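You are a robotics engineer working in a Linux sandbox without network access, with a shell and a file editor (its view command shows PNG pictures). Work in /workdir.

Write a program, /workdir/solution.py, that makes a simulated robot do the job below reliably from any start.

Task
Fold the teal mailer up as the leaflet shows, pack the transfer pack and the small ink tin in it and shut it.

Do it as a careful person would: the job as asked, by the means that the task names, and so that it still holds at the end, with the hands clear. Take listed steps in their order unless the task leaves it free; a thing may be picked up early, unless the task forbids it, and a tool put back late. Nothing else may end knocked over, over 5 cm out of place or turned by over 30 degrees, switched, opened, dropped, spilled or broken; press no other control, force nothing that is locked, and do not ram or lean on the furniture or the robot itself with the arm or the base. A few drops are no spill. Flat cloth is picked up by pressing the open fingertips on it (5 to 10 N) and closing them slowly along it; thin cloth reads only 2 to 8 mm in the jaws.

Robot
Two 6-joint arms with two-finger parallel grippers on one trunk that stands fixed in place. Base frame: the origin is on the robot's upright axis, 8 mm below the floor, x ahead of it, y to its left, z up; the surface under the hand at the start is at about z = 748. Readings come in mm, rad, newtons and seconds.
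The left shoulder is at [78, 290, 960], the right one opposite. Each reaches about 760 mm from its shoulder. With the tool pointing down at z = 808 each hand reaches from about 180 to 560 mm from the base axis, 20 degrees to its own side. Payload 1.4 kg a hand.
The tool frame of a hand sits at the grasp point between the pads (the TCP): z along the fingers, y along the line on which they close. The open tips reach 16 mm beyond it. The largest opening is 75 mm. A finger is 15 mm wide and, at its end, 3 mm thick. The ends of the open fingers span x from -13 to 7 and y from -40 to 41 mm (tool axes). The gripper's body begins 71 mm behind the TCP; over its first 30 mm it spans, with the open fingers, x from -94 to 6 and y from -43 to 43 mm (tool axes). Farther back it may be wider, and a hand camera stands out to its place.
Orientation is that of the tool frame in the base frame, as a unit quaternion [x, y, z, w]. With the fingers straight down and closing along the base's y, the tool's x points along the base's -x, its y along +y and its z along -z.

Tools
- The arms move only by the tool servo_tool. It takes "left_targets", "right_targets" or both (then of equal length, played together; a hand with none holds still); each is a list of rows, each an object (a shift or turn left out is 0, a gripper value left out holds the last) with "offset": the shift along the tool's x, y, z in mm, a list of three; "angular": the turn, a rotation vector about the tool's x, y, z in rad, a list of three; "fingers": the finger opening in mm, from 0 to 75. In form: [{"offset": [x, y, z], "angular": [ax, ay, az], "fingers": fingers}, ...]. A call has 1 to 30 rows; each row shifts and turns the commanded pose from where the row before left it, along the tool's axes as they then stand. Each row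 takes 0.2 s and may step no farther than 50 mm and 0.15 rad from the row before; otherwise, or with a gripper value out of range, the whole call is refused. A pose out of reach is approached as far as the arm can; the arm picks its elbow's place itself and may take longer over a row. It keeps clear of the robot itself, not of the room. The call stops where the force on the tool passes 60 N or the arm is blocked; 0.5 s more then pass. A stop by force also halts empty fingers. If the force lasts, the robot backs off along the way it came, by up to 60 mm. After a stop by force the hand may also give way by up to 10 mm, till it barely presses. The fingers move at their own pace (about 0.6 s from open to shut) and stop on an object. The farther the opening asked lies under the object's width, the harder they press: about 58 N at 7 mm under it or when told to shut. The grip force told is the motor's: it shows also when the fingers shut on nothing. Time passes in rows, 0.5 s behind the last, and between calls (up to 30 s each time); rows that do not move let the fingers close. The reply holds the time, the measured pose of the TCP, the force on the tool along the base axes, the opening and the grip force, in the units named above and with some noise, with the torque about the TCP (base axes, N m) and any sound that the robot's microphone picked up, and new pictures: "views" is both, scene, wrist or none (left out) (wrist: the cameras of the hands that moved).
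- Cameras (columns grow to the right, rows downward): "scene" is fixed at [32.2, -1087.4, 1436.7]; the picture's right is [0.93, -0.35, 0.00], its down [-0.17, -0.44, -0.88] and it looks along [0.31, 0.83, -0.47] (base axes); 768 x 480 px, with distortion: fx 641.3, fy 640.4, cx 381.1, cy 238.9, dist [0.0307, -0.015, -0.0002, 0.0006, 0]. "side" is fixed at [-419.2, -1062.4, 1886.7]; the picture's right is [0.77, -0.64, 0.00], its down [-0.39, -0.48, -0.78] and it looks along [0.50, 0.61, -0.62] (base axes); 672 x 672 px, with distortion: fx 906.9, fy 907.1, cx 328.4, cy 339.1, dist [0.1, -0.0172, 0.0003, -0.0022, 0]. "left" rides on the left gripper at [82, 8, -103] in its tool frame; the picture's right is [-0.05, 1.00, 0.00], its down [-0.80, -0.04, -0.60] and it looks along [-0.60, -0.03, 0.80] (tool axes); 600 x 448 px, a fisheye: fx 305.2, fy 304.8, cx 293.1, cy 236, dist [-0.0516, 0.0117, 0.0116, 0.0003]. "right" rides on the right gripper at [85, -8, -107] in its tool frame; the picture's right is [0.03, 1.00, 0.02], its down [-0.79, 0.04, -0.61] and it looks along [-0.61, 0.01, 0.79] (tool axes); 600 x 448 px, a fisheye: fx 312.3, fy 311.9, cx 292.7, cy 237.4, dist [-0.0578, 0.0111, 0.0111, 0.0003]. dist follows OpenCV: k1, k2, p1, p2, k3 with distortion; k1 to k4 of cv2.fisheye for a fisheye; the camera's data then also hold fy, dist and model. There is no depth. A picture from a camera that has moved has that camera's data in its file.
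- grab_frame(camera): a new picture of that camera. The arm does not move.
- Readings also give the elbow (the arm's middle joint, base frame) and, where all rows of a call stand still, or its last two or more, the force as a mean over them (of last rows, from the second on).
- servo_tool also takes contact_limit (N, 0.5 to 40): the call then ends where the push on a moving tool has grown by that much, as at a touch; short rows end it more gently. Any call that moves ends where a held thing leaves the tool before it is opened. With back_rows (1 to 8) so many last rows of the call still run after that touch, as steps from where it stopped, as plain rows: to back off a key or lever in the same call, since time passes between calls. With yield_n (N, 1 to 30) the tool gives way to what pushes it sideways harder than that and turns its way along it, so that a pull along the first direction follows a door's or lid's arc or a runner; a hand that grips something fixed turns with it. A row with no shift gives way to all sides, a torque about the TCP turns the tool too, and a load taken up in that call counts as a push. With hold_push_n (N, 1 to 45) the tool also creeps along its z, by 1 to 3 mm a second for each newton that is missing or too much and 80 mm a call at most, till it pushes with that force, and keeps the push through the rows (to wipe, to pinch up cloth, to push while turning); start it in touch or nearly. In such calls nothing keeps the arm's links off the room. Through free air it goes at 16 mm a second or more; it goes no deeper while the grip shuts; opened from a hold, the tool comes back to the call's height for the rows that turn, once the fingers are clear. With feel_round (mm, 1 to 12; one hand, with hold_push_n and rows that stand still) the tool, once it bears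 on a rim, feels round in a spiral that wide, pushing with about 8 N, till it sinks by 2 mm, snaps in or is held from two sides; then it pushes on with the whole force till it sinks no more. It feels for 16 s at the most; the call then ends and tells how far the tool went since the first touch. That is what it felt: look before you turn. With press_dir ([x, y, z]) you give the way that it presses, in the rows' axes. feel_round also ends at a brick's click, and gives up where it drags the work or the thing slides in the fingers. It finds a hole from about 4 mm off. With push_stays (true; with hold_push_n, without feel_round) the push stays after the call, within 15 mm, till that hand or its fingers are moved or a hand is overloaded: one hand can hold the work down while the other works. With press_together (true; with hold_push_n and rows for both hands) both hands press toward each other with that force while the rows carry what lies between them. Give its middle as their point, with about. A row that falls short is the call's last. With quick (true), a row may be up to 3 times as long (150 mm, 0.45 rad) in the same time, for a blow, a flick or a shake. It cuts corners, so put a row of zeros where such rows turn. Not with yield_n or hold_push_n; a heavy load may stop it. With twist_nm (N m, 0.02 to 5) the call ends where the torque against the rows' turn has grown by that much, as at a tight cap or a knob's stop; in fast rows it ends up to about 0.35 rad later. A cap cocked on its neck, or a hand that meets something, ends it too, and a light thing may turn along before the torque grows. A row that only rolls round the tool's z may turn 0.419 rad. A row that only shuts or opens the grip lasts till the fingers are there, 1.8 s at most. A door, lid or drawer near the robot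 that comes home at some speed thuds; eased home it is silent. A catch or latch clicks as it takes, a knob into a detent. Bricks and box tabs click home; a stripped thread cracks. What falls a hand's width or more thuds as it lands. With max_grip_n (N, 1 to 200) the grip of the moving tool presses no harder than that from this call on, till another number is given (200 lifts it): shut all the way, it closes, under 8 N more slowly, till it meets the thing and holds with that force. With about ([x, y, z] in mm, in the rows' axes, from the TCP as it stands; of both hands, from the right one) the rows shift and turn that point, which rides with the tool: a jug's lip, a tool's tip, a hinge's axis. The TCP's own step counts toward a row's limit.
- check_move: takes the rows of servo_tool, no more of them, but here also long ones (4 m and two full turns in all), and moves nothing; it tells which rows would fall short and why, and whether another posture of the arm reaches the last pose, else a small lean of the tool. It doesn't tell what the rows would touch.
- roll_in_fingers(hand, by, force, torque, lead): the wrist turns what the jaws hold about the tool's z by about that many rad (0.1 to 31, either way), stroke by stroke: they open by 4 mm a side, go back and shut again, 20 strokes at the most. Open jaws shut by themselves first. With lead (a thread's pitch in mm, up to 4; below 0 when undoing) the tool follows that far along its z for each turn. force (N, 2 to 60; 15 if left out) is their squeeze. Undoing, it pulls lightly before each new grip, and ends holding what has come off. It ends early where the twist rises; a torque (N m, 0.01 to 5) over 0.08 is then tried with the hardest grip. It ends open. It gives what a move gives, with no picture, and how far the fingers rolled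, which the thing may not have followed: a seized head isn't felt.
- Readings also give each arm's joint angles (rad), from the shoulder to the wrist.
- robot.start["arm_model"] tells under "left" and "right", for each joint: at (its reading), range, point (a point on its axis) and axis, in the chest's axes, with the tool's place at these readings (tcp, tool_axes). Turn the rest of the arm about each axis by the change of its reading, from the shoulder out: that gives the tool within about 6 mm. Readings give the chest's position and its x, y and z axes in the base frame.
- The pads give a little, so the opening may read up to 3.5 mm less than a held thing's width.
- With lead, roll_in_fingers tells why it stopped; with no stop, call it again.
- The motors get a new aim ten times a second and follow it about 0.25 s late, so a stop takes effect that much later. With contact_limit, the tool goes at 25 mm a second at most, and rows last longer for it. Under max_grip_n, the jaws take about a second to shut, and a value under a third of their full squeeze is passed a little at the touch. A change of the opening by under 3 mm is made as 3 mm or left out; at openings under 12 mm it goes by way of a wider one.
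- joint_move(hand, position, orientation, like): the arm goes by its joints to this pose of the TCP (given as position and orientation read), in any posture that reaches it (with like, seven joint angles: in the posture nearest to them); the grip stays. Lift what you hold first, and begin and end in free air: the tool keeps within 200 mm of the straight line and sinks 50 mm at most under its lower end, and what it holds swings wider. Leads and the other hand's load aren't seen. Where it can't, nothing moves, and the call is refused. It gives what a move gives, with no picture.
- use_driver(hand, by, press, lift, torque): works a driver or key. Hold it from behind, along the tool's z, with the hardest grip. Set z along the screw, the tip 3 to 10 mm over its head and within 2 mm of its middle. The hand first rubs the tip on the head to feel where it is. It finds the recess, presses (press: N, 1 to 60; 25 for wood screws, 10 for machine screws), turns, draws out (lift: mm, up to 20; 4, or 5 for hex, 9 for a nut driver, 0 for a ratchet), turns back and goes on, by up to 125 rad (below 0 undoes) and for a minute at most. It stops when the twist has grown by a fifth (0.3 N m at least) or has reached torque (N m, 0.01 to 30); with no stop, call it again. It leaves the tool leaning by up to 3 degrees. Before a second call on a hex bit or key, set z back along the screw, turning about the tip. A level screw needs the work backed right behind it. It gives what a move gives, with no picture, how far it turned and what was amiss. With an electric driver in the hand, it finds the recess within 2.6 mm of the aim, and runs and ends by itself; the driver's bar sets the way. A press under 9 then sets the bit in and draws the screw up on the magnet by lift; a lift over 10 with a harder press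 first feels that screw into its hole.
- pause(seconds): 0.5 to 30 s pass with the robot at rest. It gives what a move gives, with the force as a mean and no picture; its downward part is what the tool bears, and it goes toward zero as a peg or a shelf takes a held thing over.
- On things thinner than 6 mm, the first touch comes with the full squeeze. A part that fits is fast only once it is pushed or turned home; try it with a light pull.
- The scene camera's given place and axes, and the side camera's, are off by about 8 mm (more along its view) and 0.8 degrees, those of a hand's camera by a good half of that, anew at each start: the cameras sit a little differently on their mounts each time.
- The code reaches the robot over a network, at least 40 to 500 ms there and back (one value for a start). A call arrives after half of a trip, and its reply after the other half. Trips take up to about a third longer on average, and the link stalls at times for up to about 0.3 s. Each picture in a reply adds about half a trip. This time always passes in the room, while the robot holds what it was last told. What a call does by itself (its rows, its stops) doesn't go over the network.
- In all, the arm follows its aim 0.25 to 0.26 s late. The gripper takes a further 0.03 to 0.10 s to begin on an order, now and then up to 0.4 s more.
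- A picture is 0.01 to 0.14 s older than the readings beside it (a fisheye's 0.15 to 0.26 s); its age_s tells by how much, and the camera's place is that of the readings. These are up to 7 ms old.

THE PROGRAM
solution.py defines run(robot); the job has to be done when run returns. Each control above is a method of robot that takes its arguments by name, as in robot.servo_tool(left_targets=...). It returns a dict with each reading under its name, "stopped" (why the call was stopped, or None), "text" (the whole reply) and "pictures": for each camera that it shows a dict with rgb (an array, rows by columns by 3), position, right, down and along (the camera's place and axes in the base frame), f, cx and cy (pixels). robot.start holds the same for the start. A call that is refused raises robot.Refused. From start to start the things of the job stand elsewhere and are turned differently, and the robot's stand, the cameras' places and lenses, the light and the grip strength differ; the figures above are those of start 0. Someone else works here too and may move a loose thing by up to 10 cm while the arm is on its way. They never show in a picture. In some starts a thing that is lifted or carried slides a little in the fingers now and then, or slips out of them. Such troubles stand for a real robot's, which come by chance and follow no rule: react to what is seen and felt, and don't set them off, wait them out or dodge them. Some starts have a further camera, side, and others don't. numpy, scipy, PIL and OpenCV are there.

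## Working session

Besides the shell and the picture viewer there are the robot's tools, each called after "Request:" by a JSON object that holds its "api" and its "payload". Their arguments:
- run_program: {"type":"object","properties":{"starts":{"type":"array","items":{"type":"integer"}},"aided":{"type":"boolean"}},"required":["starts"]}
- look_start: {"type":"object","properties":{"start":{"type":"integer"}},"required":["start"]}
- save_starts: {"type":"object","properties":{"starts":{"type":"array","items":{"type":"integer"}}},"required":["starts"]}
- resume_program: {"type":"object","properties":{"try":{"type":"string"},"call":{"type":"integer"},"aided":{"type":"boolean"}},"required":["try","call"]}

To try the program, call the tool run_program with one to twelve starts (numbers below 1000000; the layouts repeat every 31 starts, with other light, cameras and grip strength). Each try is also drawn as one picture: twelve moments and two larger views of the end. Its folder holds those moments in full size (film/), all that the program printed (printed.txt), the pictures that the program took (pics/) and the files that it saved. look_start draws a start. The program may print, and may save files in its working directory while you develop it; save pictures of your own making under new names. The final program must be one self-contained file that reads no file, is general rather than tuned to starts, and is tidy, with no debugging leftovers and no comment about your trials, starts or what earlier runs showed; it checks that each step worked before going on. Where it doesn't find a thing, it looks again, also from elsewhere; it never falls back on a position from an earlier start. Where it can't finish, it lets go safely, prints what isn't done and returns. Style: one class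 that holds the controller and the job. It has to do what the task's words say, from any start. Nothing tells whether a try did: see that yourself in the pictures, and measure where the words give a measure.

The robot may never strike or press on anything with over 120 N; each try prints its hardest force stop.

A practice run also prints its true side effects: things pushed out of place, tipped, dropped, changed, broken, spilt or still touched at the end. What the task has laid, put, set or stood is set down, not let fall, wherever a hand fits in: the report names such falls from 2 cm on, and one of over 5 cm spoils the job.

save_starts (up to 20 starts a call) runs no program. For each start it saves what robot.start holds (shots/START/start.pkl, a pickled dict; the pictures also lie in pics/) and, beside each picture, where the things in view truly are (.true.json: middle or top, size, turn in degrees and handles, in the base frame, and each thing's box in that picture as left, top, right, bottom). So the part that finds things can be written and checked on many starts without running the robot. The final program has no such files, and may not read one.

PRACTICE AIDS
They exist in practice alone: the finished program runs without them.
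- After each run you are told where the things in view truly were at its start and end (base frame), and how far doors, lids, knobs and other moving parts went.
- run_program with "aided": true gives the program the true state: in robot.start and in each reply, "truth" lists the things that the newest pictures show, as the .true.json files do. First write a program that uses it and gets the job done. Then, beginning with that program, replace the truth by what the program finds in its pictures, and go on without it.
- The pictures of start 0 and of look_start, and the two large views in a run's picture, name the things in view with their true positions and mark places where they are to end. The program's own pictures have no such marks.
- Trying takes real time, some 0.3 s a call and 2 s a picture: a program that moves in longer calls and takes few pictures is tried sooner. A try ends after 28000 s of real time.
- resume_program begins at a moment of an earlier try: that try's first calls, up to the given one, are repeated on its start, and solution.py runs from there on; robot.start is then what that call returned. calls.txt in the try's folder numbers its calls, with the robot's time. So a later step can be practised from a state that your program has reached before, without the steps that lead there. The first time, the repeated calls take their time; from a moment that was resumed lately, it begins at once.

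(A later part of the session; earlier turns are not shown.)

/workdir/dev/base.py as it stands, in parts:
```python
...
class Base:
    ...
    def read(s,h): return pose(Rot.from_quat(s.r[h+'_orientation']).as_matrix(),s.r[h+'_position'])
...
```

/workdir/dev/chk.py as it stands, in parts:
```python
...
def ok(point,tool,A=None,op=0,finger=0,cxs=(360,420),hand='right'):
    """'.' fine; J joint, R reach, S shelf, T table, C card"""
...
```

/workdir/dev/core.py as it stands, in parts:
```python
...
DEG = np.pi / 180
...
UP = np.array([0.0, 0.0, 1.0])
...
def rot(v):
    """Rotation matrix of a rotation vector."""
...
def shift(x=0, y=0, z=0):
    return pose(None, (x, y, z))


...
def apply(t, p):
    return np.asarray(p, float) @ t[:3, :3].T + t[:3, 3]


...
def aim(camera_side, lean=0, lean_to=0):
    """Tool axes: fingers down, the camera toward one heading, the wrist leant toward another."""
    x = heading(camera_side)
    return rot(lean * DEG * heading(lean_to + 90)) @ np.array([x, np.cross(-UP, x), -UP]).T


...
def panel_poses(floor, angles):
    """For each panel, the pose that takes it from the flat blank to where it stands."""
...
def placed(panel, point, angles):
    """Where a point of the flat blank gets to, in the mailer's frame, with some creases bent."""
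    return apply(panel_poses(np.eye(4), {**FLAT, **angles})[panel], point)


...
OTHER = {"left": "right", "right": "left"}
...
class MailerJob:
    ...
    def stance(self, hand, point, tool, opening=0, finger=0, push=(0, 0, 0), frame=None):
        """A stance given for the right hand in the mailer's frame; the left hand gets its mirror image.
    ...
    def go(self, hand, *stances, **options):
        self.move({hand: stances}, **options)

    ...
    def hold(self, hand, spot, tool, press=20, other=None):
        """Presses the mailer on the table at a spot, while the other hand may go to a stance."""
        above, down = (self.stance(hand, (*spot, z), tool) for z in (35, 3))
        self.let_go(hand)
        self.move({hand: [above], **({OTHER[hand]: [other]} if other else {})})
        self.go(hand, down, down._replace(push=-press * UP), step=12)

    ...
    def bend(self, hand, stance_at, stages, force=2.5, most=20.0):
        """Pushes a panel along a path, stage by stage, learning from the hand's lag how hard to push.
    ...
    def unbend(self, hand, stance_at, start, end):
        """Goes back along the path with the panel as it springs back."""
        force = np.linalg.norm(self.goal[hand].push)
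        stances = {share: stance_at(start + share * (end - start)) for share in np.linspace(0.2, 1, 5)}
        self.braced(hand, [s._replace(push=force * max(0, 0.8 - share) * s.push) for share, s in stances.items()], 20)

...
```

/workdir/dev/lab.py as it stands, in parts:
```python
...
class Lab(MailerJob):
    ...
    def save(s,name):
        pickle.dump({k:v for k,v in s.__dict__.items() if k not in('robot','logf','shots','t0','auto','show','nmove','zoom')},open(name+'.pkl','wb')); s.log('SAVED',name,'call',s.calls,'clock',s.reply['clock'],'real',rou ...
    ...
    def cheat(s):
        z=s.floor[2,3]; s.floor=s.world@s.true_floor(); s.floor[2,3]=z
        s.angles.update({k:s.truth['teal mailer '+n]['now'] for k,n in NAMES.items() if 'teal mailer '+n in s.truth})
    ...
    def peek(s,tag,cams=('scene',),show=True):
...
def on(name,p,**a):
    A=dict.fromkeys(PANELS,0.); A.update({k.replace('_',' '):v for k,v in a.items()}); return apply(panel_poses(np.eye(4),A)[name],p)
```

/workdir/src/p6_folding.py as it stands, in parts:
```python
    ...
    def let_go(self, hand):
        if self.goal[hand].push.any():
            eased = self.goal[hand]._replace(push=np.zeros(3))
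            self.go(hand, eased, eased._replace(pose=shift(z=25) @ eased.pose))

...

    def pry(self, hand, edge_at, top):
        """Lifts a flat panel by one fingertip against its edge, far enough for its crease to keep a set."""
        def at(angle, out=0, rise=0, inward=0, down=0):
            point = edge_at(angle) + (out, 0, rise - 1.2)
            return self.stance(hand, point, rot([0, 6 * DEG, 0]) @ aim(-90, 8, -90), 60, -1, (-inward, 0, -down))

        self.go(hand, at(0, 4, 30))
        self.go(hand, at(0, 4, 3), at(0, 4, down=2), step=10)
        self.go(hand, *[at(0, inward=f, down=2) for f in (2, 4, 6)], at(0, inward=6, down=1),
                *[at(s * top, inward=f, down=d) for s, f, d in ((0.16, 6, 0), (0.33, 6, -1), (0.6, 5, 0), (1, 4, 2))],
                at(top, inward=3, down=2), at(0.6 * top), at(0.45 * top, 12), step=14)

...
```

```bash
cd /workdir && cat dev/lab.py dev/dry.py dev/chk.py dev/x_ear.py dev/x_crank.py dev/x_front2.py L dev/mk.sh
```

```text
import os,pickle,time,glob,traceback
os.system('/workdir/dev/mk.sh')
from core import *
np.set_printoptions(suppress=True,linewidth=200,precision=1)
NAMES={'back':'back wall','front':'front wall','lid':'lid','tuck':'tuck flap'}; SH={'back':'B','front':'F','lid':'lid','tuck':'tuck'}
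for sd in HANDS:
    for n,t,k in(('back ear','back ear','be'),('front ear','front ear','fe'),('outer','outer wall','o'),('top','wall top','t'),('inner','inner wall','i'),('wing','lid wing','w')):
        NAMES[f'{sd} {n}']=f'{sd} {t}'; SH[f'{sd} {n}']=sd[0].upper()+k
class Spy:
    def __init__(s,robot,lab): s._r=robot; s.lab=lab; s.start=robot.start; s.Refused=robot.Refused
    def __getattr__(s,n):
        f=getattr(s._r,n)
        def g(**k):
            s.lab.calls+=1; r=f(**k)
            if 'truth' in r and r.get('pictures'): s.lab.truth.update({t['name']:t for t in r['truth']})
            for key in r:
                if 'sound' in key or 'heard' in key: s.lab.log('   SOUND',key,r[key])
            return r
        return g
class Lab(MailerJob):
    def __init__(s,robot,resume=None):
        s.logf=open('log.txt','w'); s.shots=[]; s.calls=0; s.truth={}; s.t0=time.time()
        if resume:
            s.__dict__.update(pickle.load(open(glob.glob(f'/workdir/runs/{resume}.pkl')[0],'rb'))); s.robot=Spy(robot,s)
            s.goal={h:g._replace(push=g.push*np.ones(3)) for h,g in s.goal.items()}
        else: super().__init__(Spy(robot,s))
    def log(s,*a): print(*a,file=s.logf,flush=True)
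    def save(s,name):
        pickle.dump({k:v for k,v in s.__dict__.items() if k not in('robot','logf','shots','t0','auto','show','nmove','zoom')},open(name+'.pkl','wb')); s.log('SAVED',name,'call',s.calls,'clock',s.reply['clock'],'real',round(time.time()-s.t0))
    auto=None; zoom=0; show=(); nmove=0
    def move(s,*a,**k):
        try: super().move(*a,**k)
        finally:
            if s.auto:
                f=[f for f in traceback.extract_stack() if f.name not in('move','go')][-1]; s.nmove+=1
                s.peek(f'{s.nmove} {f.name}',s.auto,show=s.show=='all' or s.nmove in s.show)
    def own(s,h): return apply(inv(s.floor),s.tip(h)[:3,3])*[SIDE[h],1,1]
    def true_floor(s):
        m=s.truth['teal mailer']; return flat_pose(*m['centre'],m['yaw'])
    def anchor(s): s.world=s.floor@inv(s.true_floor())
    def cheat(s):
        z=s.floor[2,3]; s.floor=s.world@s.true_floor(); s.floor[2,3]=z
        s.angles.update({k:s.truth['teal mailer '+n]['now'] for k,n in NAMES.items() if 'teal mailer '+n in s.truth})
    def shot(s,im,tag):
        im=cv2.resize(im,(480,360),interpolation=cv2.INTER_AREA); cv2.putText(im,tag,(5,20),0,.6,(0,0,255),2); s.shots.append(im)
        S=s.shots+[s.shots[0]*0]*(-len(s.shots)%4); cv2.imwrite('m.png',np.vstack([np.hstack(S[i:i+4]) for i in range(0,len(S),4)]))
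    def peek(s,tag,cams=('scene',),show=True):
        T={}
        for c in cams:
            r=s.robot.grab_frame(camera=c); T.update({t['name']:t for t in r.get('truth',[])}); p=r['pictures'][c]; im=p['rgb'][...,::-1]
            if c in('scene','side'):
                u=project(p,apply(s.floor,[0,30,80]),camera_pose(p)); w=520*p['f']/np.linalg.norm(s.floor[:3,3]-p['position'])
                im=cv2.warpAffine(im,np.array([[w/480,0,u[0]-w/2],[0,w/480,u[1]-w*3/8]]),(480,360),flags=cv2.INTER_CUBIC|cv2.WARP_INVERSE_MAP)
            elif s.zoom:
                u=project(p,apply(s.read_pose(c),[0,0,0]),camera_pose(p)); w=s.zoom
                im=cv2.warpAffine(im,np.array([[w/480,0,u[0]-w/2],[0,w/480,u[1]-w*3/8]]),(480,360),flags=cv2.INTER_CUBIC|cv2.WARP_INVERSE_MAP)
            if show: s.shot(im,tag)
        a=' '.join(f"{SH[k]}={T['teal mailer '+n]['now']:.0f}" for k,n in NAMES.items() if 'teal mailer '+n in T and abs(T['teal mailer '+n]['now'])>.6)
        m=T.get('teal mailer'); mm=''
        if m and hasattr(s,'world'):
            d=inv(s.floor)@s.world@s.true_floor(); mm=f"box{d[:3,3].round().astype(int)} yaw{yaw_of(d):.0f} tilt{m['tilt']}"
        s.log(tag,'|',a,'|',mm,*[f"{h[0]}{s.own(h).round().astype(int)} e{(s.floor[:3,:3].T@(s.tip(h)-s.goal[h].pose)[:3,3]*[SIDE[h],1,1]).round().astype(int)} f{(s.floor[:3,:3].T@s.reply[h+'_contact_force']*[SIDE[h],1,1]).round().astype(int)} w{s.width(h):.0f}" for h in HANDS if s.own(h)[2]<280])
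def on(name,p,**a):
    A=dict.fromkeys(PANELS,0.); A.update({k.replace('_',' '):v for k,v in a.items()}); return apply(panel_poses(np.eye(4),A)[name],p)
"""dry run of solution.py on a perfect robot without physics: reach, row limits, arm clearance, names"""
import sys,runpy,symtable,builtins,os
os.makedirs('/tmp/dry',exist_ok=True); os.chdir('/tmp/dry')
import lab
from lab import *
def names(t,G):
    for sy in t.get_symbols():
        if sy.is_global() and sy.is_referenced() and sy.get_name() not in G and not hasattr(builtins,sy.get_name()): print('UNDEFINED',sy.get_name(),'in',t.get_name())
    for c in t.get_children(): names(c,G)
names(symtable.symtable(open('/workdir/dev/core.py').read(),'c','exec'),vars(lab))
class Fake:
    Refused=ValueError
    start=pickle.load(open('/workdir/shots/8/start.pkl','rb'))
    def servo_tool(s,**k):
        for h in HANDS:
            for r in k.get(h+'_targets',[]):
                if np.linalg.norm(r['offset'])>50 or np.linalg.norm(r['angular'])>.15: print('ROW TOO LONG',h,r)
        return s.pause()
    def pause(s,**k):
        L=s.lab; r=dict(L.reply); r['stopped']=None
        for h in HANDS:
            T=forward(L.chain[h],L.aimed[h])[0]@inv(TIP); r[h+'_position']=T[:3,3]; r[h+'_orientation']=Rotation.from_matrix(T[:3,:3]).as_quat()
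            r[h+'_joint angles']=np.insert(L.aimed[h],2,0); r[h+'_gripper_width']=max(2,L.goal[h].opening)
        return r
    joint_move=pause
    def grab_frame(s,camera): return s.start
F=Fake(); init=Lab.__init__
def i2(s,*a,**k): init(s,*a,**k); F.lab=s; s.worst=999; s.dry=True; s.warn=''
Lab.__init__=i2; plan=Lab.plan
def p2(s,h,st):
    q=s.aimed[h]; o=OTHER[h]; B=arm_balls(s.chain[o],s.aimed[o])
    for x in st:
        q2=s.solve(h,x.pose,q)
        if q2 is None: print('UNREACH',h,apply(inv(s.floor),x.pose[:3,3]),np.round(inverse(s.chain[h],x.pose,q)[0],2).tolist()); break
        q=q2; t,pp,ax=forward(s.chain[h],q); A=arm_balls(s.chain[h],q+np.cross(ax,t[:3,3]-pp)@x.push/STIFFNESS)
        if ((A[:,0]-A[:,3]<155)&(A[:,2]-A[:,3]<842)).any(): s.warn='SHELF'
        if (arm_balls(s.chain[h],q)@[0,0,1,-1]<s.floor[2,3]+5).any(): s.warn='TABLE'
        pass; s.worst=min(s.worst,(np.linalg.norm(A[:,None,:3]-B[None,:,:3],axis=2)-A[:,None,3]-B[None,:,3]).min())
    return plan(s,h,st)
Lab.plan=p2
def pk(s,tag,*a,**k):
    if s.worst<25: print(tag,'arms',round(s.worst))
    if s.warn: print(tag,s.warn)
    s.worst=999; s.warn=''
Lab.peek=pk; Lab.cheat=lambda s:None
try:
    if len(sys.argv)<2: runpy.run_path('/workdir/solution.py')['run'](F)
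    print('dry ok')
except Exception as e:
    print(repr(e),[(f.name,f.lineno) for f in traceback.extract_tb(e.__traceback__)][1:])
import sys,os; sys.path.insert(0,'/workdir/dev'); os.makedirs('/tmp/dry',exist_ok=True); os.chdir('/tmp/dry')
from lab import *
class R: Refused=ValueError; start=None
s=Lab(R,'023*/flat'); Z=s.floor[2,3]
for h in HANDS: s.errors[h]=ERROR_MEAN.copy()
def card_dist(poses,pts):
    out={}
    for n,t in poses.items():
        p=apply(inv(t),pts); o=PANELS[n][3].astype(np.float32)
        d=np.array([max(0,-cv2.pointPolygonTest(o,(float(a),float(b)),True)) for a,b in p[:,:2]]); out[n]=np.hypot(d,p[:,2])-1.5
    return out
def ang(**a):
    A=dict.fromkeys(PANELS,0.)
    for k,v in a.items():
        for n in PANELS:
            if n==k.replace('_',' ') or n.split(' ',1)[-1]==k.replace('_',' '): A[n]=v
    return A
def ok(point,tool,A=None,op=0,finger=0,cxs=(360,420),hand='right'):
    """'.' fine; J joint, R reach, S shelf, T table, C card"""
    res=''
    for cx in cxs:
        s.floor=flat_pose(cx,0,Z,-90); st=s.stance(hand,point,tool,op,finger); ch=s.chain[hand]
        a=s.stance(hand,(100,0,100),aim(-70)).pose; q=inverse(ch,a,s.aimed[hand],60)[0]
        for u in(.25,.5,.75,1): q,miss=inverse(ch,blend(a,st.pose,u),q,60)
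        m=np.minimum(q-ch['range'][:,0],ch['range'][:,1]-q); B=arm_balls(ch,q); r=''
        if miss>1 or q[2]>2.75: r+='R'
        elif m.min()<.1: r+=f'J{m.argmin()+1}'
        else:
            if ((B[:,0]-B[:,3]<155)&(B[:,2]-B[:,3]<842)).any(): r+='S'
            if (B[:,2]-B[:,3]<Z+2).any(): r+='T'
            if A:
                D={n:(d-B[:,3]).min() for n,d in card_dist(panel_poses(s.floor,A),B[:,:3]).items()}; n=min(D,key=D.get)
                if D[n]<4: r+=f'C({SH.get(n,n)}{D[n]:.0f})'
        res+=r or '.'
    return res
import sys; sys.path.insert(0,'/workdir/dev')
from lab import *
def run(robot):
    s=Lab(robot); S=s.stance; W,Hd='right','left'
    s.survey(); s.peek('s',show=False); s.anchor()
    for k in range(3):
        t=flat_pose(385,0,s.floor[2,3],-90)
        if apart(t,s.floor)<15: break
        s.drag(t,{'left':(-135,0),'right':(135,0)})
        s.move({h:[s.lookout(h,30)] for h in HANDS}); s.settle(); s.placements.append([*t[:2,3],yaw_of(t)])
        s.log([s.sight(h) for h in HANDS],s.floor[:3,3],yaw_of(s.floor))
    s.calibrate(); s.peek('c',show=False); s.anchor(); s.save('flat')
    s.hold(Hd,(20,-10),aim(-90,25,0))
    for ear,y,top in(('right front ear',-90,178),('right back ear',90,135)):
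        s.pry(W,lambda a:placed(ear,(157,y,0),{ear:a}),75); s.peek('pry',show=False)
        def at(a):
            k=np.interp(a,(70,95),(0,1)); b=max(a-90,0)*DEG
            p=(1-k)*(placed(ear,(157,y,-2),{ear:a})-14*UP)+k*placed(ear,(143,y,-4),{ear:a})
            return S(W,p,rot([0,np.interp(a,(90,150),(10,22))*DEG,0])@aim(-90,8,-90),np.interp(a,(70,130),(70,25)),-1,(-np.cos(b),0,-np.sin(b)))
        s.go(W,at(15)._replace(push=np.zeros(3)))
        s.bend(W,at,[15,50,85,120,(120+top)/2,top,top],force=1.5); s.peek(f'top {np.linalg.norm(s.goal[W].push):.1f}',(W,)); s.unbend(W,at,top,50); s.peek('rest',(W,))
        s.go(W,S(W,(170,y,90),aim(-90,8,-90),60),S(W,(170,90,90),aim(-90,8,-90),60))
import sys; sys.path.insert(0,'/workdir/dev')
from lab import *
def run(robot):
    s=Lab(robot,'023*/flat'); s.show=(2,4,5,11); S=s.stance; W,Hd='right','left'
    hold=lambda z,pr=0,f=(0,0):S(Hd,(20,-10,z),aim(-90,25,0),push=(*f,-pr))
    t=rot([0,6*DEG,0])@aim(-90); dz=-1.2; y=-97
    def F(d,z,a=0,f=0,fv=0,op=60): return S(W,on('right front ear',(157+d,y,0),right_front_ear=a)+(z+dz)*UP,t,op,-1,(-f,0,-fv))
    s.move({Hd:[hold(40)],W:[F(4,30)]}); s.go(Hd,hold(3),hold(3,20),step=10)
    s.go(W,F(4,20),F(4,3),F(4,0,0,0,2),step=10)
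    s.go(W,F(0,0,0,2,2),F(0,0,0,4,2),F(0,0,0,6,2),F(0,0,0,6,1),F(0,0,12,6),F(0,0,25,6,-1),F(0,0,45,5),F(0,0,70,4,2),step=14)
    s.go(W,F(0,0,45),F(8,0,35))
    t2=rot([0,42*DEG,0])@aim(-90,12,-90); s.auto=('scene',)
    def P(a,op=0,up=0,e=48): return S(W,on('right front ear',(135+up,y,0),front=a,right_front_ear=e),rot([-a*DEG,0,0])@t2,op)
    s.go(W,F(20,10,40),P(0,40,35,40),P(0,40,0,40),P(0,8),P(0),P(0),P(0)); s.save('p')
    s.go(W,P(15),P(30),P(45),P(55))
    s.go(W,P(45),P(25),P(25,20),P(25,20,50),S(W,(140,-100,110),t2,30)); s.cheat(); s.save('c')
    if not hasattr(s,'dry') and s.angles['front']<17: return
    h2=lambda z,pr=0,f=(0,0):S(Hd,(60,35,z),aim(-60,35,20),push=(*f,-pr))
    t=rot([6*DEG,0,0])@aim(0,30,0)
    def N(a): return on('front',(0,0,1),front=a)-on('front',(0,0,0),front=a)
    def E(a,f=0,z=0): return S(W,on('front',(28,-124.4-8*(z>0),-2),front=a)+(z-12)*UP,t,30,1,f*N(a))
    def G(a,f): return S(W,on('front',(28,-112.4,-4),front=a),t,30,1,f*N(a))
    def both(st): s.move({W:st,Hd:[h2(3,20,(0,-.6*(s.floor[:3,:3].T@x.push)[1])) for x in st]},step=14)
    s.move({Hd:[hold(3),hold(30),h2(30),h2(3),h2(3,20)],W:[s.goal[W]]*3+[E(25,0,70),E(18,0,1)]})
    both([E(30,0),E(45,2),E(65,3),E(84,3),G(100,3),G(120,4)])
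    both([G(100,4),E(84),E(50)])
    for top in(145,165,180):
        both([E(84,2)]+[G(a,a/30) for a in np.linspace(100,top,4)])
        both([G(a,0) for a in np.linspace(top,100,4)]+[E(84),E(60)])
    s.save('a')
import sys; sys.path.insert(0,'/workdir/dev')
from lab import *
def run(robot):
    s=Lab(robot,'030*/c'); s.show=(2,4,6,12); S=s.stance; W,Hd='right','left'
    def at(a,out=0,up=0):
        k=np.interp(a,(70,95),(0,1)); b=max(a-90,0)*DEG
        p=(1-k)*(on('front',(22,-124.4,-2),front=a)-14*UP)+k*on('front',(22,-111,-4),front=a)
        return S(W,p+(0,-out,up),rot([np.interp(a,(90,150),(10,22))*DEG,0,0])@aim(0,42,0),np.interp(a,(70,130),(70,25)),1,(0,np.cos(b),-np.sin(b)))
    free=lambda st:st._replace(push=np.zeros(3))
    s.hold(Hd,(35,35),aim(-70,40,10),other=free(at(25,12,60)))
    s.go(W,free(at(22,12))); s.auto=('scene',)
    s.bend(W,at,[15,45,65,85,105,125,145]); s.unbend(W,at,145,60)
    s.bend(W,at,[60,100,125,145,162,178,178]); s.unbend(W,at,178,70)
    s.save('a')
#!/bin/bash
rm -f /workdir/v/m.png; for d in $(ls -d /workdir/runs/* | sort | tail -${1:-1}); do echo $d; sed -E 's/ tilt0//; s/ w0//g; s/\[ +/[/g; s/ +/ /g; s/ yaw-?0 / /' $d/log.txt; tail -5 $d/printed.txt; cp $d/m.png /workdir/v/m.png 2>/dev/null; done
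#!/bin/bash
cd /workdir; cat src/p*.py > dev/core.py
```

```bash
cd /workdir && ls start0/pics shots/8 shots/8/pics && cat shots/8/pics/*scene*.true.json | head -c 5000
```

```text
shots/8:
pics
start.pkl

shots/8/pics:
000_left.json
000_left.png
000_left.true.json
000_right.json
000_right.png
000_right.true.json
000_scene.json
000_scene.png
000_scene.true.json
000_side.json
000_side.png
000_side.true.json

start0/pics:
000_left.json
000_left.png
000_right.json
000_right.png
000_scene.json
000_scene.png
000_side.json
000_side.png
{"time_s": 0.0, "things": [{"name": "teal mailer", "centre": [378.0, -43.0, 740.0], "size": [206.0, 123.0, 3.0], "yaw": -82.0, "tilt": 0, "foot_top_z": [739.0, 742.0], "box": [276, 258, 414, 312]}, {"name": "transfer pack", "centre": [332.0, 269.0, 748.0], "size": [102.0, 55.0, 18.0], "yaw": -17.0, "tilt": 0, "foot_top_z": [739.0, 757.0], "box": [236, 222, 295, 239]}, {"name": "teal mailer inside", "top": [382.0, -43.0, 742.0], "size": [162.0, 96.0], "yaw": -82.0}, {"name": "small ink tin", "centre": [333.0, -390.0, 749.0], "size": [56.0, 56.0, 19.0], "yaw": 147.0, "tilt": 0, "foot_top_z": [739.0, 758.0], "box": [372, 365, 431, 410]}, {"name": "teal mailer left wall top", "centre": [356.0, 125.0, 740.0], "moves": "turns", "axis": [0.99, 0.13, 0.0], "pivot": [357.0, 121.0, 740.0], "now": 0.0, "shut_open": [90.0, 0.0], "box": [263, 248, 330, 258]}, {"name": "teal mailer left outer wall", "centre": [361.0, 90.0, 740.0], "moves": "turns", "axis": [0.99, 0.13, 0.0], "pivot": [365.0, 59.0, 740.0], "now": 0.0, "shut_open": [90.0, 0.0], "box": [262, 248, 348, 269]}, {"name": "teal mailer left inner wall", "centre": [352.0, 159.0, 740.0], "handles": [[349.0, 182.0, 740.0]], "moves": "turns", "axis": [0.99, 0.13, 0.0], "pivot": [356.0, 128.0, 740.0], "now":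 0.0, "shut_open": [90.0, 0.0], "box": [254, 240, 329, 258]}, {"name": "teal mailer left front ear", "centre": [271.0, 71.0, 740.0], "handles": [[272.0, 93.0, 740.0]], "moves": "turns", "axis": [0.99, 0.13, 0.0], "pivot": [272.0, 43.0, 740.0], "now": -0.0, "shut_open": [90.0, 0.0], "box": [234, 260, 274, 274]}, {"name": "teal mailer right front ear", "centre": [304.0, -182.0, 740.0], "handles": [[311.0, -203.0, 740.0]], "moves": "turns", "axis": [-0.99, -0.13, 0.0], "pivot": [299.0, -155.0, 740.0], "now": -0.0, "shut_open": [90.0, 0.0], "box": [285, 310, 345, 334]}, {"name": "teal mailer left back ear", "centre": [453.0, 95.0, 740.0], "handles": [[446.0, 116.0, 740.0]], "moves": "turns", "axis": [0.99, 0.13, 0.0], "pivot": [458.0, 68.0, 740.0], "now": 0.0, "shut_open": [90.0, 0.0], "box": [337, 247, 381, 258]}, {"name": "teal mailer front wall", "centre": [286.0, -56.0, 740.0], "moves": "turns", "axis": [-0.13, 0.99, 0.0], "pivot": [317.0, -51.0, 740.0], "now": 0.0, "shut_open": [90.0, 0.0], "box": [237, 269, 329, 321]}, {"name": "teal mailer right outer wall", "centre": [396.0, -177.0, 740.0], "moves": "turns", "axis": [-0.99, -0.13, 0.0], "pivot": [392.0, -146.0, 740.0], "now": 0.0, "shut_open": [90.0, 0.0], "box": [330, 296, 440, 330]}, {"name": "teal mailer right wall top", "centre": [401.0, -212.0, 740.0], "moves": "turns", "axis": [-0.99, -0.13, 0.0], "pivot": [400.0, -208.0, 740.0], "now": 0.0, "shut_open": [90.0, 0.0], "box": [354, 311, 439, 331]}, {"name": "teal mailer right inner wall", "centre": [405.0, -246.0, 740.0], "handles": [[408.0, -269.0, 740.0]], "moves": "turns", "axis": [-0.99, -0.13, 0.0], "pivot": [401.0, -215.0, 740.0], "now": 0.0, "shut_open": [90.0, 0.0], "box": [356, 312, 466, 349]}, {"name": "teal mailer back wall", "centre": [471.0, -31.0, 740.0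], "moves": "turns", "axis": [0.13, -0.99, 0.0], "pivot": [439.0, -35.0, 740.0], "now": -0.0, "shut_open": [90.0, 0.0], "box": [350, 253, 451, 296]}, {"name": "teal mailer right back ear", "centre": [486.0, -158.0, 740.0], "handles": [[485.0, -180.0, 740.0]], "moves": "turns", "axis": [-0.99, -0.13, 0.0], "pivot": [485.0, -130.0, 740.0], "now": 0.0, "shut_open": [90.0, 0.0], "box": [414, 289, 463, 309]}]}
```

View /workdir/start0/pics/000_side.png

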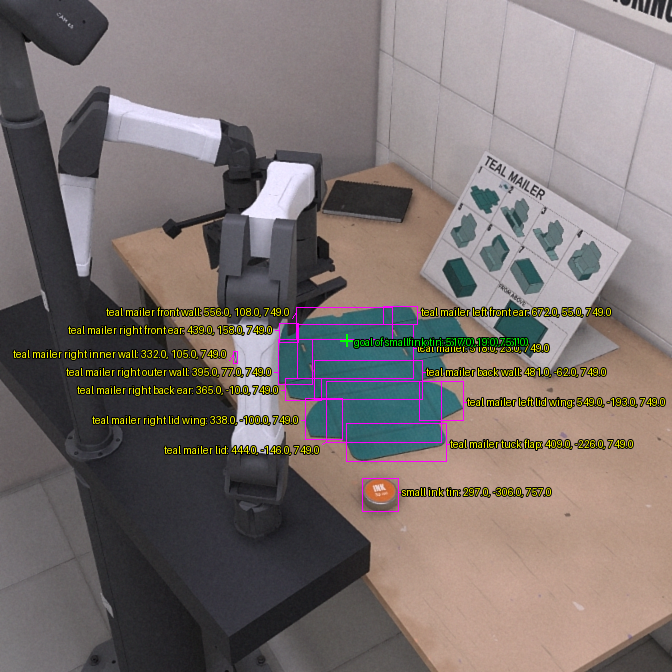

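```bash
cd /workdir && cat > dev/c6.py <<'E'
from chk import *
def tool(wall,b,e,phi,cam):
    sg=1 if wall=='back' else -1; ear=f'right {wall} ear'
    T=panel_poses(np.eye(4),{**FLAT,wall:b,ear:e})[ear]; p=phi*DEG
    z=-np.array([np.cos(p),sg*np.sin(p),0]); x=cam*np.array([np.sin(p),-sg*np.cos(p),0])
    return apply(T,(132,95*sg,0)),T[:3,:3]@np.array([x,np.cross(z,x),z]).T,{**FLAT,wall:b,ear:e}
path=[(0,60),(0,45),(22,60),(22,40),(50,20),(50,0),(85,0),(115,0),(140,0),(140,-20),(172,-35),(90,45),(90,90),(90,130)]
print(path)
for wall in('back','front'):
    for cam in(1,-1):
        for phi in(20,35,45,60):
            print(wall,cam,phi,*[ok(*tool(wall,b,e,phi,cam),cxs=(355,390)).ljust(6) for b,e in path])
E
python3 dev/c6.py
```

```text
[(0, 60), (0, 45), (22, 60), (22, 40), (50, 20), (50, 0), (85, 0), (115, 0), (140, 0), (140, -20), (172, -35), (90, 45), (90, 90), (90, 130)]
back 1 20 J4R    J4R    ..     ..     ..     TJ4    TT     TT     TC(Ri2)TC(Ri2) J6J6   J6J6   RTC(Ri-8) TC(F-16)TC(F-16) TC(F-16)TC(F-16)
back 1 35 RR     RR     .R     .R     C(Rw-0)C(Rw-0) J4R    ..     ..     RT     C(Rw-0)C(Rw-0) RJ6    ..     ..     ..    
back 1 45 RR     RR     RR     RR     C(Rw-13)C(Rw-13) J4R    C(Rw2)C(Rw2) C(Rw2)C(Rw2) RC(Rw2) C(Rw-13)C(Rw-13) RJ6    C(Rw-13)C(Rw-13) ..     C(lid-9)C(lid-9)
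back 1 60 RR     RR     RR     RR     J4R    RR     C(Rw-19)C(Rw-19) C(Rw-19)C(Rw-19) RC(Rw-19) C(Rw-13)C(Rw-13) RJ4    C(Rw-15)C(Rw-15) C(Rw-13)C(Rw-13) C(lid-17)C(lid-17)
back -1 20 J6J6   J6J6   J6J6   J6J6   J6J6   TC(Ri-6)J4 TC(Ri-10)TC(Ri-10) TC(Ri-14)TC(Ri-14) TC(Ri-19)TC(Ri-19) TT     ..     J6J6   J6J6   TC(floor-19)TC(floor-19)
back -1 35 J6R    J6R    J6J6   J6J6   J6J6   TJ4    TT     TC(Ri-2)TC(Ri-2) TC(Ri-13)TC(Ri-13) ..     ..     RJ6    J6J6   TC(F-1)TC(F-1)
back -1 45 RR     RR     J6J6   J6J4   J6J6   J4J4   ..     ..     TC(Ri-3)TC(Ri-3) ..     ..     J6J6   J6J6   ..    
back -1 60 RR     RR     J6R    RR     J6J6   J4R    C(Rw-3)C(Rw-3) C(Rw-3)C(Rw-3) C(Rw-3)C(Rw-3) C(Rw-2)C(Rw-2) RJ4    J6J6   J6J6   C(tuck-13)C(tuck-13)
front 1 20 RR     RR     J6J6   RR     J6J6   RR     TT     TT     TC(Ri2)TC(Ri2) ..     ..     J6J6   RR     RR    
front 1 35 RR     RR     RR     RR     RR     RR     ..     ..     TT     ..     ..     J6J6   J6J6   J6R   
front 1 45 RR     RR     RR     RR     RR     RR     ..     ..     .J4    ..     J4J4   J6J6   J6J6   J6J6  
front 1 60 RR     RR     RR     RR     RR     RR     ..     ..     J4J4   ..     J4R    J6J6   J6J6   J6J6  
front -1 20 RS     RR     ..     ..     TC(Ri-7)TC(Ri-7) TC(Ri-6)TC(Ri-6) TC(Ri-10)TC(Ri-10) TC(Ri-14)TC(Ri-14) TC(Ri-19)TC(Ri-19) J6J6   J6J6   J4J4   RR     RR    
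front -1 35 RR     RR     ..     RS     ..     RR     TT     TC(Ri-2)TC(Ri-2) TC(Ri-13)TC(Ri-13) J6J6   J6J6   TC(Ri-1)TC(Ri-1) RR     RR    
front -1 45 RR     RR     RS     RR     R.     RR     ..     ..     TC(Ri-3)TC(Ri-3) J6J6   J6J6   ..     J4R    RR    
front -1 60 RR     RR     RR     RR     RR     RR     ..     ..     .J4    J6J6   J6J4   ..     .J4    J4R   
```

```bash
cd /workdir && cat > solution.py <<'E'
import sys; sys.path.insert(0,'/workdir/dev')
from lab import *
def run(robot):
    s=Lab(robot,'030*/c'); s.show=(); S=s.stance; W,Hd='right','left'
    def at(a,out=0,up=0):
        k=np.interp(a,(70,95),(0,1)); b=max(a-90,0)*DEG
        p=(1-k)*(on('front',(22,-124.4,-2),front=a)-14*UP)+k*on('front',(22,-111,-4),front=a)
        return S(W,p+(0,-out,up),rot([np.interp(a,(90,150),(10,22))*DEG,0,0])@aim(0,42,0),np.interp(a,(70,130),(70,25)),1,(0,np.cos(b),-np.sin(b)))
    free=lambda st:st._replace(push=np.zeros(3))
    s.hold(Hd,(35,35),aim(-70,40,10),other=free(at(25,12,60)))
    s.go(W,free(at(22,12)))
    s.bend(W,at,[15,45,65,85,95]); s.unbend(W,at,95,45)
    s.go(W,free(at(45,5,80))); s.auto=('scene',)
    ear='right front ear'
    P=lambda w,e,up=0:S(W,placed(ear,(146,-85,4+up),{'front':w,ear:e}),aim(-90,20,90))
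    s.go(W,P(50,30,70)._replace(pose=shift(z=30)@P(50,30,70).pose),P(50,30,20))
    for w,e in((48,15),(45,0),(42,-15),(38,-25),(30,-25)): s.go(W,P(w,e),step=10)
    s.peek('neg',('scene',W)); s.go(W,P(50,30,20))
E
python3 dev/dry.py
```

```text
UNREACH right [ 98.3 -13.6 104.7] [0.44, 0.88, 1.12, 1.4, 1.42, 0.39]
RuntimeError("the right hand can't reach [ 375. -104.  849.]") [('run', 16), ('go', 551), ('move', 32), ('move', 538), ('p2', 39), ('plan', 515)]
```

```bash
cd /workdir && sed -i 's/aim(-90,20,90)/aim(-90,5,0)/' solution.py && python3 dev/dry.py
```

```text
dry ok
```

Request:
{"api": "resume_program", "payload": {"try": "030_start8", "call": 93, "aided": true}}

```text
start 8: the program ran to its end; ended at 156 s after 26 calls; force stops 0; side effects: order box is still touched; picture: runs/036_start8/film.png
truly, at the start (base frame, mm): teal mailer middle [378.0, -43.0, 740.0], turned -82.0 degrees; transfer pack middle [332.0, 269.0, 748.0], turned -17.0 degrees; teal mailer inside top [382.0, -43.0, 742.0], turned -82.0 degrees; small ink tin middle [333.0, -390.0, 749.0], turned 147.0 degrees; teal mailer left wall top middle [356.0, 125.0, 740.0], turned to 0.0 degrees (shut 90.0, open 0.0); teal mailer left outer wall middle [361.0, 90.0, 740.0], turned to 0.0 degrees (shut 90.0, open 0.0); teal mailer left inner wall middle [352.0, 159.0, 740.0], turned to 0.0 degrees (shut 90.0, open 0.0); teal mailer left front ear middle [271.0, 71.0, 740.0], turned to -0.0 degrees (shut 90.0, open 0.0); teal mailer right front ear middle [304.0, -182.0, 740.0], turned to -0.0 degrees (shut 90.0, open 0.0); teal mailer left back ear middle [453.0, 95.0, 740.0], turned to 0.0 degrees (shut 90.0, open 0.0); teal mailer front wall middle [286.0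, -56.0, 740.0], turned to 0.0 degrees (shut 90.0, open 0.0); teal mailer right outer wall middle [396.0, -177.0, 740.0], turned to 0.0 degrees (shut 90.0, open 0.0); teal mailer right wall top middle [401.0, -212.0, 740.0], turned to 0.0 degrees (shut 90.0, open 0.0); teal mailer right inner wall middle [405.0, -246.0, 740.0], turned to 0.0 degrees (shut 90.0, open 0.0); teal mailer back wall middle [471.0, -31.0, 740.0], turned to -0.0 degrees (shut 90.0, open 0.0); teal mailer right back ear middle [486.0, -158.0, 740.0], turned to 0.0 degrees (shut 90.0, open 0.0)
truly, at the end (base frame, mm): teal mailer middle [405.0, -7.0, 740.0], turned -94.0 degrees; transfer pack middle [332.0, 270.0, 748.0], turned -17.0 degrees; teal mailer inside top [409.0, -8.0, 742.0], turned -94.0 degrees; small ink tin middle [333.0, -390.0, 749.0], turned 147.0 degrees; teal mailer right front ear middle [308.0, -128.0, 756.0], turned to 10.4 degrees (shut 90.0, open 0.0); teal mailer back wall middle [497.0, -14.0, 741.0], turned to 0.0 degrees (shut 90.0, open 0.0); teal mailer right outer wall middle [395.0, -142.0, 741.0], turned to 0.0 degrees (shut 90.0, open 0.0); teal mailer right wall top middle [393.0, -177.0, 741.0], turned to 0.1 degrees (shut 90.0, open 0.0); teal mailer left outer wall middle [414.0, 127.0, 740.0], turned to 0.0 degrees (shut 90.0, open 0.0); teal mailer left back ear middle [505.0, 113.0, 741.0], turned to 0.0 degrees (shut 90.0, open 0.0); teal mailer right inner wall middle [390.0, -211.0, 741.0], turned to -0.0 degrees (shut 90.0, open 0.0); teal mailer left wall top middle [416.0, 162.0, 741.0], turned to 0.1 degrees (shut 90.0, open 0.0); teal mailer front wall middle [314.0, -1.0, 751.0], turned to 20.3 degrees (shut 90.0, open 0.0); teal mailer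 right back ear middle [487.0, -141.0, 741.0], turned to 0.0 degrees (shut 90.0, open 0.0); teal mailer left front ear middle [324.0, 126.0, 751.0], turned to 0.0 degrees (shut 90.0, open 0.0); teal mailer lid middle [589.0, -20.0, 741.0], turned to -0.0 degrees (shut 90.0, open 0.0)
truly, parts that move: teal mailer left wall top turns from 90 (shut) to 0 (open) degrees: 0 at the start, 0 to 0.1 on the way, 0.1 at the end; teal mailer left outer wall turns from 90 (shut) to 0 (open) degrees: 0 at the start, 0 to 0 on the way, 0 at the end; teal mailer left inner wall turns from 90 (shut) to 0 (open) degrees: 0 at the start, 0 to 0 on the way, 0 at the end; teal mailer left front ear turns from 90 (shut) to 0 (open) degrees: -0 at the start, -0 to -0 on the way, 0 at the end; teal mailer right front ear turns from 90 (shut) to 0 (open) degrees: -0 at the start, -2.3 to 31.9 on the way, 10.4 at the end; teal mailer left back ear turns from 90 (shut) to 0 (open) degrees: 0 at the start, 0 to 0 on the way, 0 at the end; teal mailer front wall turns from 90 (shut) to 0 (open) degrees: 0 at the start, 0 to 90.7 on the way, 20.3 at the end; teal mailer right outer wall turns from 90 (shut) to 0 (open) degrees: 0 at the start, 0 to 0 on the way, 0 at the end
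```

```bash
cd /workdir && ./L
```

```text
/workdir/runs/036_start8
1 run | F=44 Rfe=32 | box[1 0 0] l[35 31 -2] e[0 -4 -5] f[1 1 16] r[126 -42 47] e[-2 1 1] f[-2 2 0]
2 run | F=41 Rfe=16 | box[1 0 0] l[35 31 -2] e[0 -4 -5] f[1 0 17] r[142 -64 28] e[-1 1 0] f[0 -1 0]
3 run | F=40 Rfe=2 | box[1 0 0] l[35 31 -2] e[0 -4 -5] f[0 1 17] r[144 -71 20] e[-2 4 0] f[-2 4 1]
4 run | F=29 Rfe=-2 | box[1 0 0] l[35 31 -2] e[0 -4 -5] f[0 1 16] r[144 -78 12] e[-1 6 3] f[0 2 2]
5 run | F=12 Rfe=-1 | box[0 0 0] l[35 30 -2] e[0 -5 -5] f[0 1 17] r[144 -81 6] e[0 8 4] f[1 1 5]
6 run | F=3 | box[0 0 0] l[35 30 -2] e[0 -5 -5] f[-1 1 16] r[143 -82 2] e[0 8 4] f[1 0 6]
neg | F=3 | box[0 0 0] l[35 30 -2] e[0 -5 -5] f[-1 1 16] r[143 -82 2] e[0 8 4] f[1 0 6]
7 run | F=20 Rfe=10 | box[0 0 0] l[35 30 -2] e[0 -5 -5] f[-1 0 16] r[129 -43 44] e[1 0 -3] f[1 -3 1]
```

```bash
cd /workdir && python3 - <<'E'
t=open('solution.py').read()
t=t[:t.index("    for w,e in")].replace("; s.auto=('scene',)","")+'''    s.go(W,P(48,15),P(45,0),P(42,-12),P(50,30,20),step=10); s.peek('flat')
    s.go(W,free(at(45,5,80)),free(at(35,12,60)),free(at(35,12))); s.save('e'); s.auto=('scene',)
    s.bend(W,at,[30,65,85,105,125,145,162,178,178]); s.unbend(W,at,178,70)
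'''
open('solution.py','w').write(t)
E
python3 dev/dry.py
```

```text
dry ok
```

Request:
{"api": "resume_program", "payload": {"try": "030_start8", "call": 93, "aided": true}}

```text
start 8: the program ran to its end; ended at 172 s after 32 calls; force stops 0; side effects: order box is still touched; picture: runs/037_start8/film.png
truly, at the start (base frame, mm): teal mailer middle [378.0, -43.0, 740.0], turned -82.0 degrees; transfer pack middle [332.0, 269.0, 748.0], turned -17.0 degrees; teal mailer inside top [382.0, -43.0, 742.0], turned -82.0 degrees; small ink tin middle [333.0, -390.0, 749.0], turned 147.0 degrees; teal mailer left wall top middle [356.0, 125.0, 740.0], turned to 0.0 degrees (shut 90.0, open 0.0); teal mailer left outer wall middle [361.0, 90.0, 740.0], turned to 0.0 degrees (shut 90.0, open 0.0); teal mailer left inner wall middle [352.0, 159.0, 740.0], turned to 0.0 degrees (shut 90.0, open 0.0); teal mailer left front ear middle [271.0, 71.0, 740.0], turned to -0.0 degrees (shut 90.0, open 0.0); teal mailer right front ear middle [304.0, -182.0, 740.0], turned to -0.0 degrees (shut 90.0, open 0.0); teal mailer left back ear middle [453.0, 95.0, 740.0], turned to 0.0 degrees (shut 90.0, open 0.0); teal mailer front wall middle [286.0, -56.0, 740.0], turned to 0.0 degrees (shut 90.0, open 0.0); teal mailer right outer wall middle [396.0, -177.0, 740.0], turned to 0.0 degrees (shut 90.0, open 0.0); teal mailer right wall top middle [401.0, -212.0, 740.0], turned to 0.0 degrees (shut 90.0, open 0.0); teal mailer right inner wall middle [405.0, -246.0, 740.0], turned to 0.0 degrees (shut 90.0, open 0.0); teal mailer back wall middle [471.0, -31.0, 740.0], turned to -0.0 degrees (shut 90.0, open 0.0); teal mailer right back ear middle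 [486.0, -158.0, 740.0], turned to 0.0 degrees (shut 90.0, open 0.0)
truly, at the end (base frame, mm): teal mailer middle [406.0, -9.0, 740.0], turned -93.0 degrees; transfer pack middle [332.0, 270.0, 748.0], turned -17.0 degrees; teal mailer inside top [410.0, -9.0, 742.0], turned -93.0 degrees; small ink tin middle [333.0, -390.0, 749.0], turned 147.0 degrees; teal mailer front wall middle [346.0, -6.0, 772.0], turned to 90.8 degrees (shut 90.0, open 0.0); teal mailer back wall middle [500.0, -13.0, 740.0], turned to 0.0 degrees (shut 90.0, open 0.0); teal mailer left outer wall middle [413.0, 126.0, 740.0], turned to 0.0 degrees (shut 90.0, open 0.0); teal mailer right front ear middle [322.0, -126.0, 771.0], turned to -41.4 degrees (shut 90.0, open 0.0); teal mailer left back ear middle [504.0, 114.0, 741.0], turned to 1.0 degrees (shut 90.0, open 0.0); teal mailer left wall top middle [414.0, 161.0, 741.0], turned to 0.1 degrees (shut 90.0, open 0.0); teal mailer right outer wall middle [400.0, -144.0, 740.0], turned to 0.0 degrees (shut 90.0, open 0.0); teal mailer left front ear middle [333.0, 115.0, 771.0], turned to -41.4 degrees (shut 90.0, open 0.0); teal mailer lid middle [591.0, -17.0, 740.0], turned to -0.0 degrees (shut 90.0, open 0.0); teal mailer right wall top middle [399.0, -179.0, 741.0], turned to 0.9 degrees (shut 90.0, open 0.0); teal mailer left inner wall middle [416.0, 195.0, 741.0], turned to 0.0 degrees (shut 90.0, open 0.0); teal mailer left lid wing middle [597.0, 98.0, 741.0], turned to 0.8 degrees (shut 90.0, open 0.0)
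truly, parts that move: teal mailer left wall top turns from 90 (shut) to 0 (open) degrees: 0 at the start, 0 to 0.1 on the way, 0.1 at the end; teal mailer left outer wall turns from 90 (shut) to 0 (open) degrees: 0 at the start, 0 to 0.7 on the way, 0 at the end; teal mailer left inner wall turns from 90 (shut) to 0 (open) degrees: 0 at the start, 0 to 0 on the way, 0 at the end; teal mailer left front ear turns from 90 (shut) to 0 (open) degrees: -0 at the start, -78.9 to -0 on the way, -41.4 at the end; teal mailer right front ear turns from 90 (shut) to 0 (open) degrees: -0 at the start, -78.9 to 31.9 on the way, -41.4 at the end; teal mailer left back ear turns from 90 (shut) to 0 (open) degrees: 0 at the start, 0 to 1 on the way, 1 at the end; teal mailer front wall turns from 90 (shut) to 0 (open) degrees: 0 at the start, 0 to 162 on the way, 90.8 at the end; teal mailer right outer wall turns from 90 (shut) to 0 (open) degrees: 0 at the start, 0 to 0 on the way, 0 at the end
```

```bash
cd /workdir && ./L
```

```text
/workdir/runs/037_start8
flat | F=34 Rfe=11 | box[1 1 0] yaw1 l[34 30 -2] e[-1 -5 -5] f[0 2 16] r[129 -44 45] e[1 -1 -1] f[2 -2 0]
SAVED e call 107 clock 157.3 real 27
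1 braced | F=56 Rfe=11 | box[1 0 0] yaw1 l[34 29 -3] e[-1 -6 -6] f[0 2 16] r[21 -59 48] e[-1 -3 0] f[0 -4 -2] w70
2 braced | F=81 Rfe=11 | box[1 0 0] yaw1 l[34 28 -3] e[-1 -7 -6] f[1 2 17] r[20 -39 57] e[-2 1 3] f[1 -5 0] w59
3 braced | F=96 Rfe=11 | box[1 1 0] yaw1 l[33 28 -3] e[-2 -7 -6] f[1 4 18] r[20 -33 56] e[-2 -2 2] f[0 -5 4] w44
4 braced | F=123 Lbe=1 Lo=1 Lw=1 Rfe=1 Rt=1 | box[2 1 0] yaw1 l[33 28 -3] e[-2 -7 -6] f[2 4 17] r[21 -20 49] e[-1 3 2] f[-1 -3 4] w29
5 braced | F=140 Lbe=1 Lfe=-9 Rfe=-10 Rt=1 | box[2 1 0] yaw1 l[33 29 -3] e[-2 -6 -6] f[1 2 18] r[22 -10 39] e[0 1 3] f[3 -5 10] w25
6 braced | F=151 Lbe=1 Lfe=-40 Rfe=-41 Rt=1 | box[2 1 0] yaw1 l[34 30 -3] e[-1 -5 -6] f[0 6 18] r[22 -6 31] e[0 -2 7] f[8 -10 22] w25
7 braced | F=162 Lbe=1 Lfe=-79 Rfe=-79 Rt=1 | box[2 1 0] yaw1 l[34 31 -3] e[-1 -4 -6] f[-1 2 16] r[24 -6 16] e[2 -6 5] f[12 -10 34] w25
8 braced | F=162 Lbe=1 Lfe=-79 Rfe=-79 Rt=1 | box[2 1 0] yaw1 l[34 31 -3] e[-1 -4 -6] f[0 1 17] r[24 -6 16] e[2 -6 5] f[11 -10 33] w25
9 braced | F=91 Lbe=1 Lfe=-41 Lw=1 Rfe=-41 Rt=1 | box[2 1 0] yaw1 l[34 31 -3] e[-1 -4 -6] f[0 4 16] r[20 -49 50] e[-2 1 -1] f[-1 3 0] w69
```

```bash
cd /workdir
python3 - <<'E'
t=open('src/p6_folding.py').read()
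t=t.replace("def pry(self, hand, edge_at, top):","def pry(self, hand, edge_at, top, lean=8):").replace("rot([0, 6 * DEG, 0]) @ aim(-90, 8, -90), 60","rot([0, 6 * DEG, 0]) @ aim(-90, lean, -90), 60")
t+='''
    def crease_wing(self, hand):
        """Folds a wing flat onto the lid, so that it springs back to upright."""
        def on_wing(x, z, angle):
            return placed("right wing", (x, 192, z), {"right wing": angle})

        def at(angle):
            over, past = np.interp(angle, (70, 95), (0, 1)), max(angle - 90, 0) * DEG
            point = (1 - over) * (on_wing(146.5, -2, angle) - 14 * UP) + over * on_wing(133, -4, angle)
            tool = rot([0, np.interp(angle, (90, 150), (10, 22)) * DEG, 0]) @ aim(-90, 24, -90)
            return self.stance(hand, point, tool, np.interp(angle, (70, 130), (70, 25)), -1, (-np.cos(past), 0, -np.sin(past)))

        self.hold(OTHER[hand], (50, 160), aim(-60, 32, -40))
        self.pry(hand, lambda angle: on_wing(146.5, 0, angle), 75, lean=24)
        self.go(hand, at(17)._replace(push=np.zeros(3)))
        self.bend(hand, at, [17, 50, 85, 120, 150, 178, 178], force=1.5)
        self.unbend(hand, at, 178, 60)
'''
open('src/p6_folding.py','w').write(t)
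E
cat > solution.py <<'E'
import sys; sys.path.insert(0,'/workdir/dev')
from lab import *
def run(robot):
    s=Lab(robot,'023*/flat'); S=s.stance; W,Hd='right','left'
    for h in (Hd,W):
        s.crease_wing(h); s.peek('wing',('scene',h))
        s.go(h,S(h,(130,170,100),aim(-90,24,-90),60))
    s.let_go(Hd); s.go(Hd,S(Hd,(50,100,90),aim(-60,32,-40))); s.cheat()
    s.save('w'); s.auto=('scene',); s.show=(3,6,9,11)
    def at(b,op=0,out=0):
        th=np.interp(b,(0,30,160),(0,22,35)); A={'back':b,'lid':th-b,'right wing':90}
        return S(W,placed('right wing',(120+out,188,0),A),aim(-90,24+th,-90),op,push=(0,-np.sin(b*DEG),np.cos(b*DEG)))
    free=lambda st:st._replace(push=np.zeros(3))
    s.hold(Hd,(-40,-30),aim(-70,40,10),other=free(at(0,50,60)))
    s.go(W,*map(free,[at(0,50),at(0,8),at(0),at(0),at(0)]))
    s.bend(W,at,[0,30,55,80,105,130,148,162],force=1); s.unbend(W,at,162,90)
    s.go(W,*map(free,[at(90,40),at(90,40,60)])); s.save('b')
E
python3 dev/dry.py
```

```text
UNREACH left [-76.3 192.   54.6] [0.42, 1.18, 0.68, 0.85, 1.62, 0.36]
RuntimeError("the left hand can't reach [592.  57. 799.]") [('run', 6), ('crease_wing', 758), ('pry', 727), ('go', 551), ('move', 32), ('move', 538), ('p2', 39), ('plan', 515)]
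```

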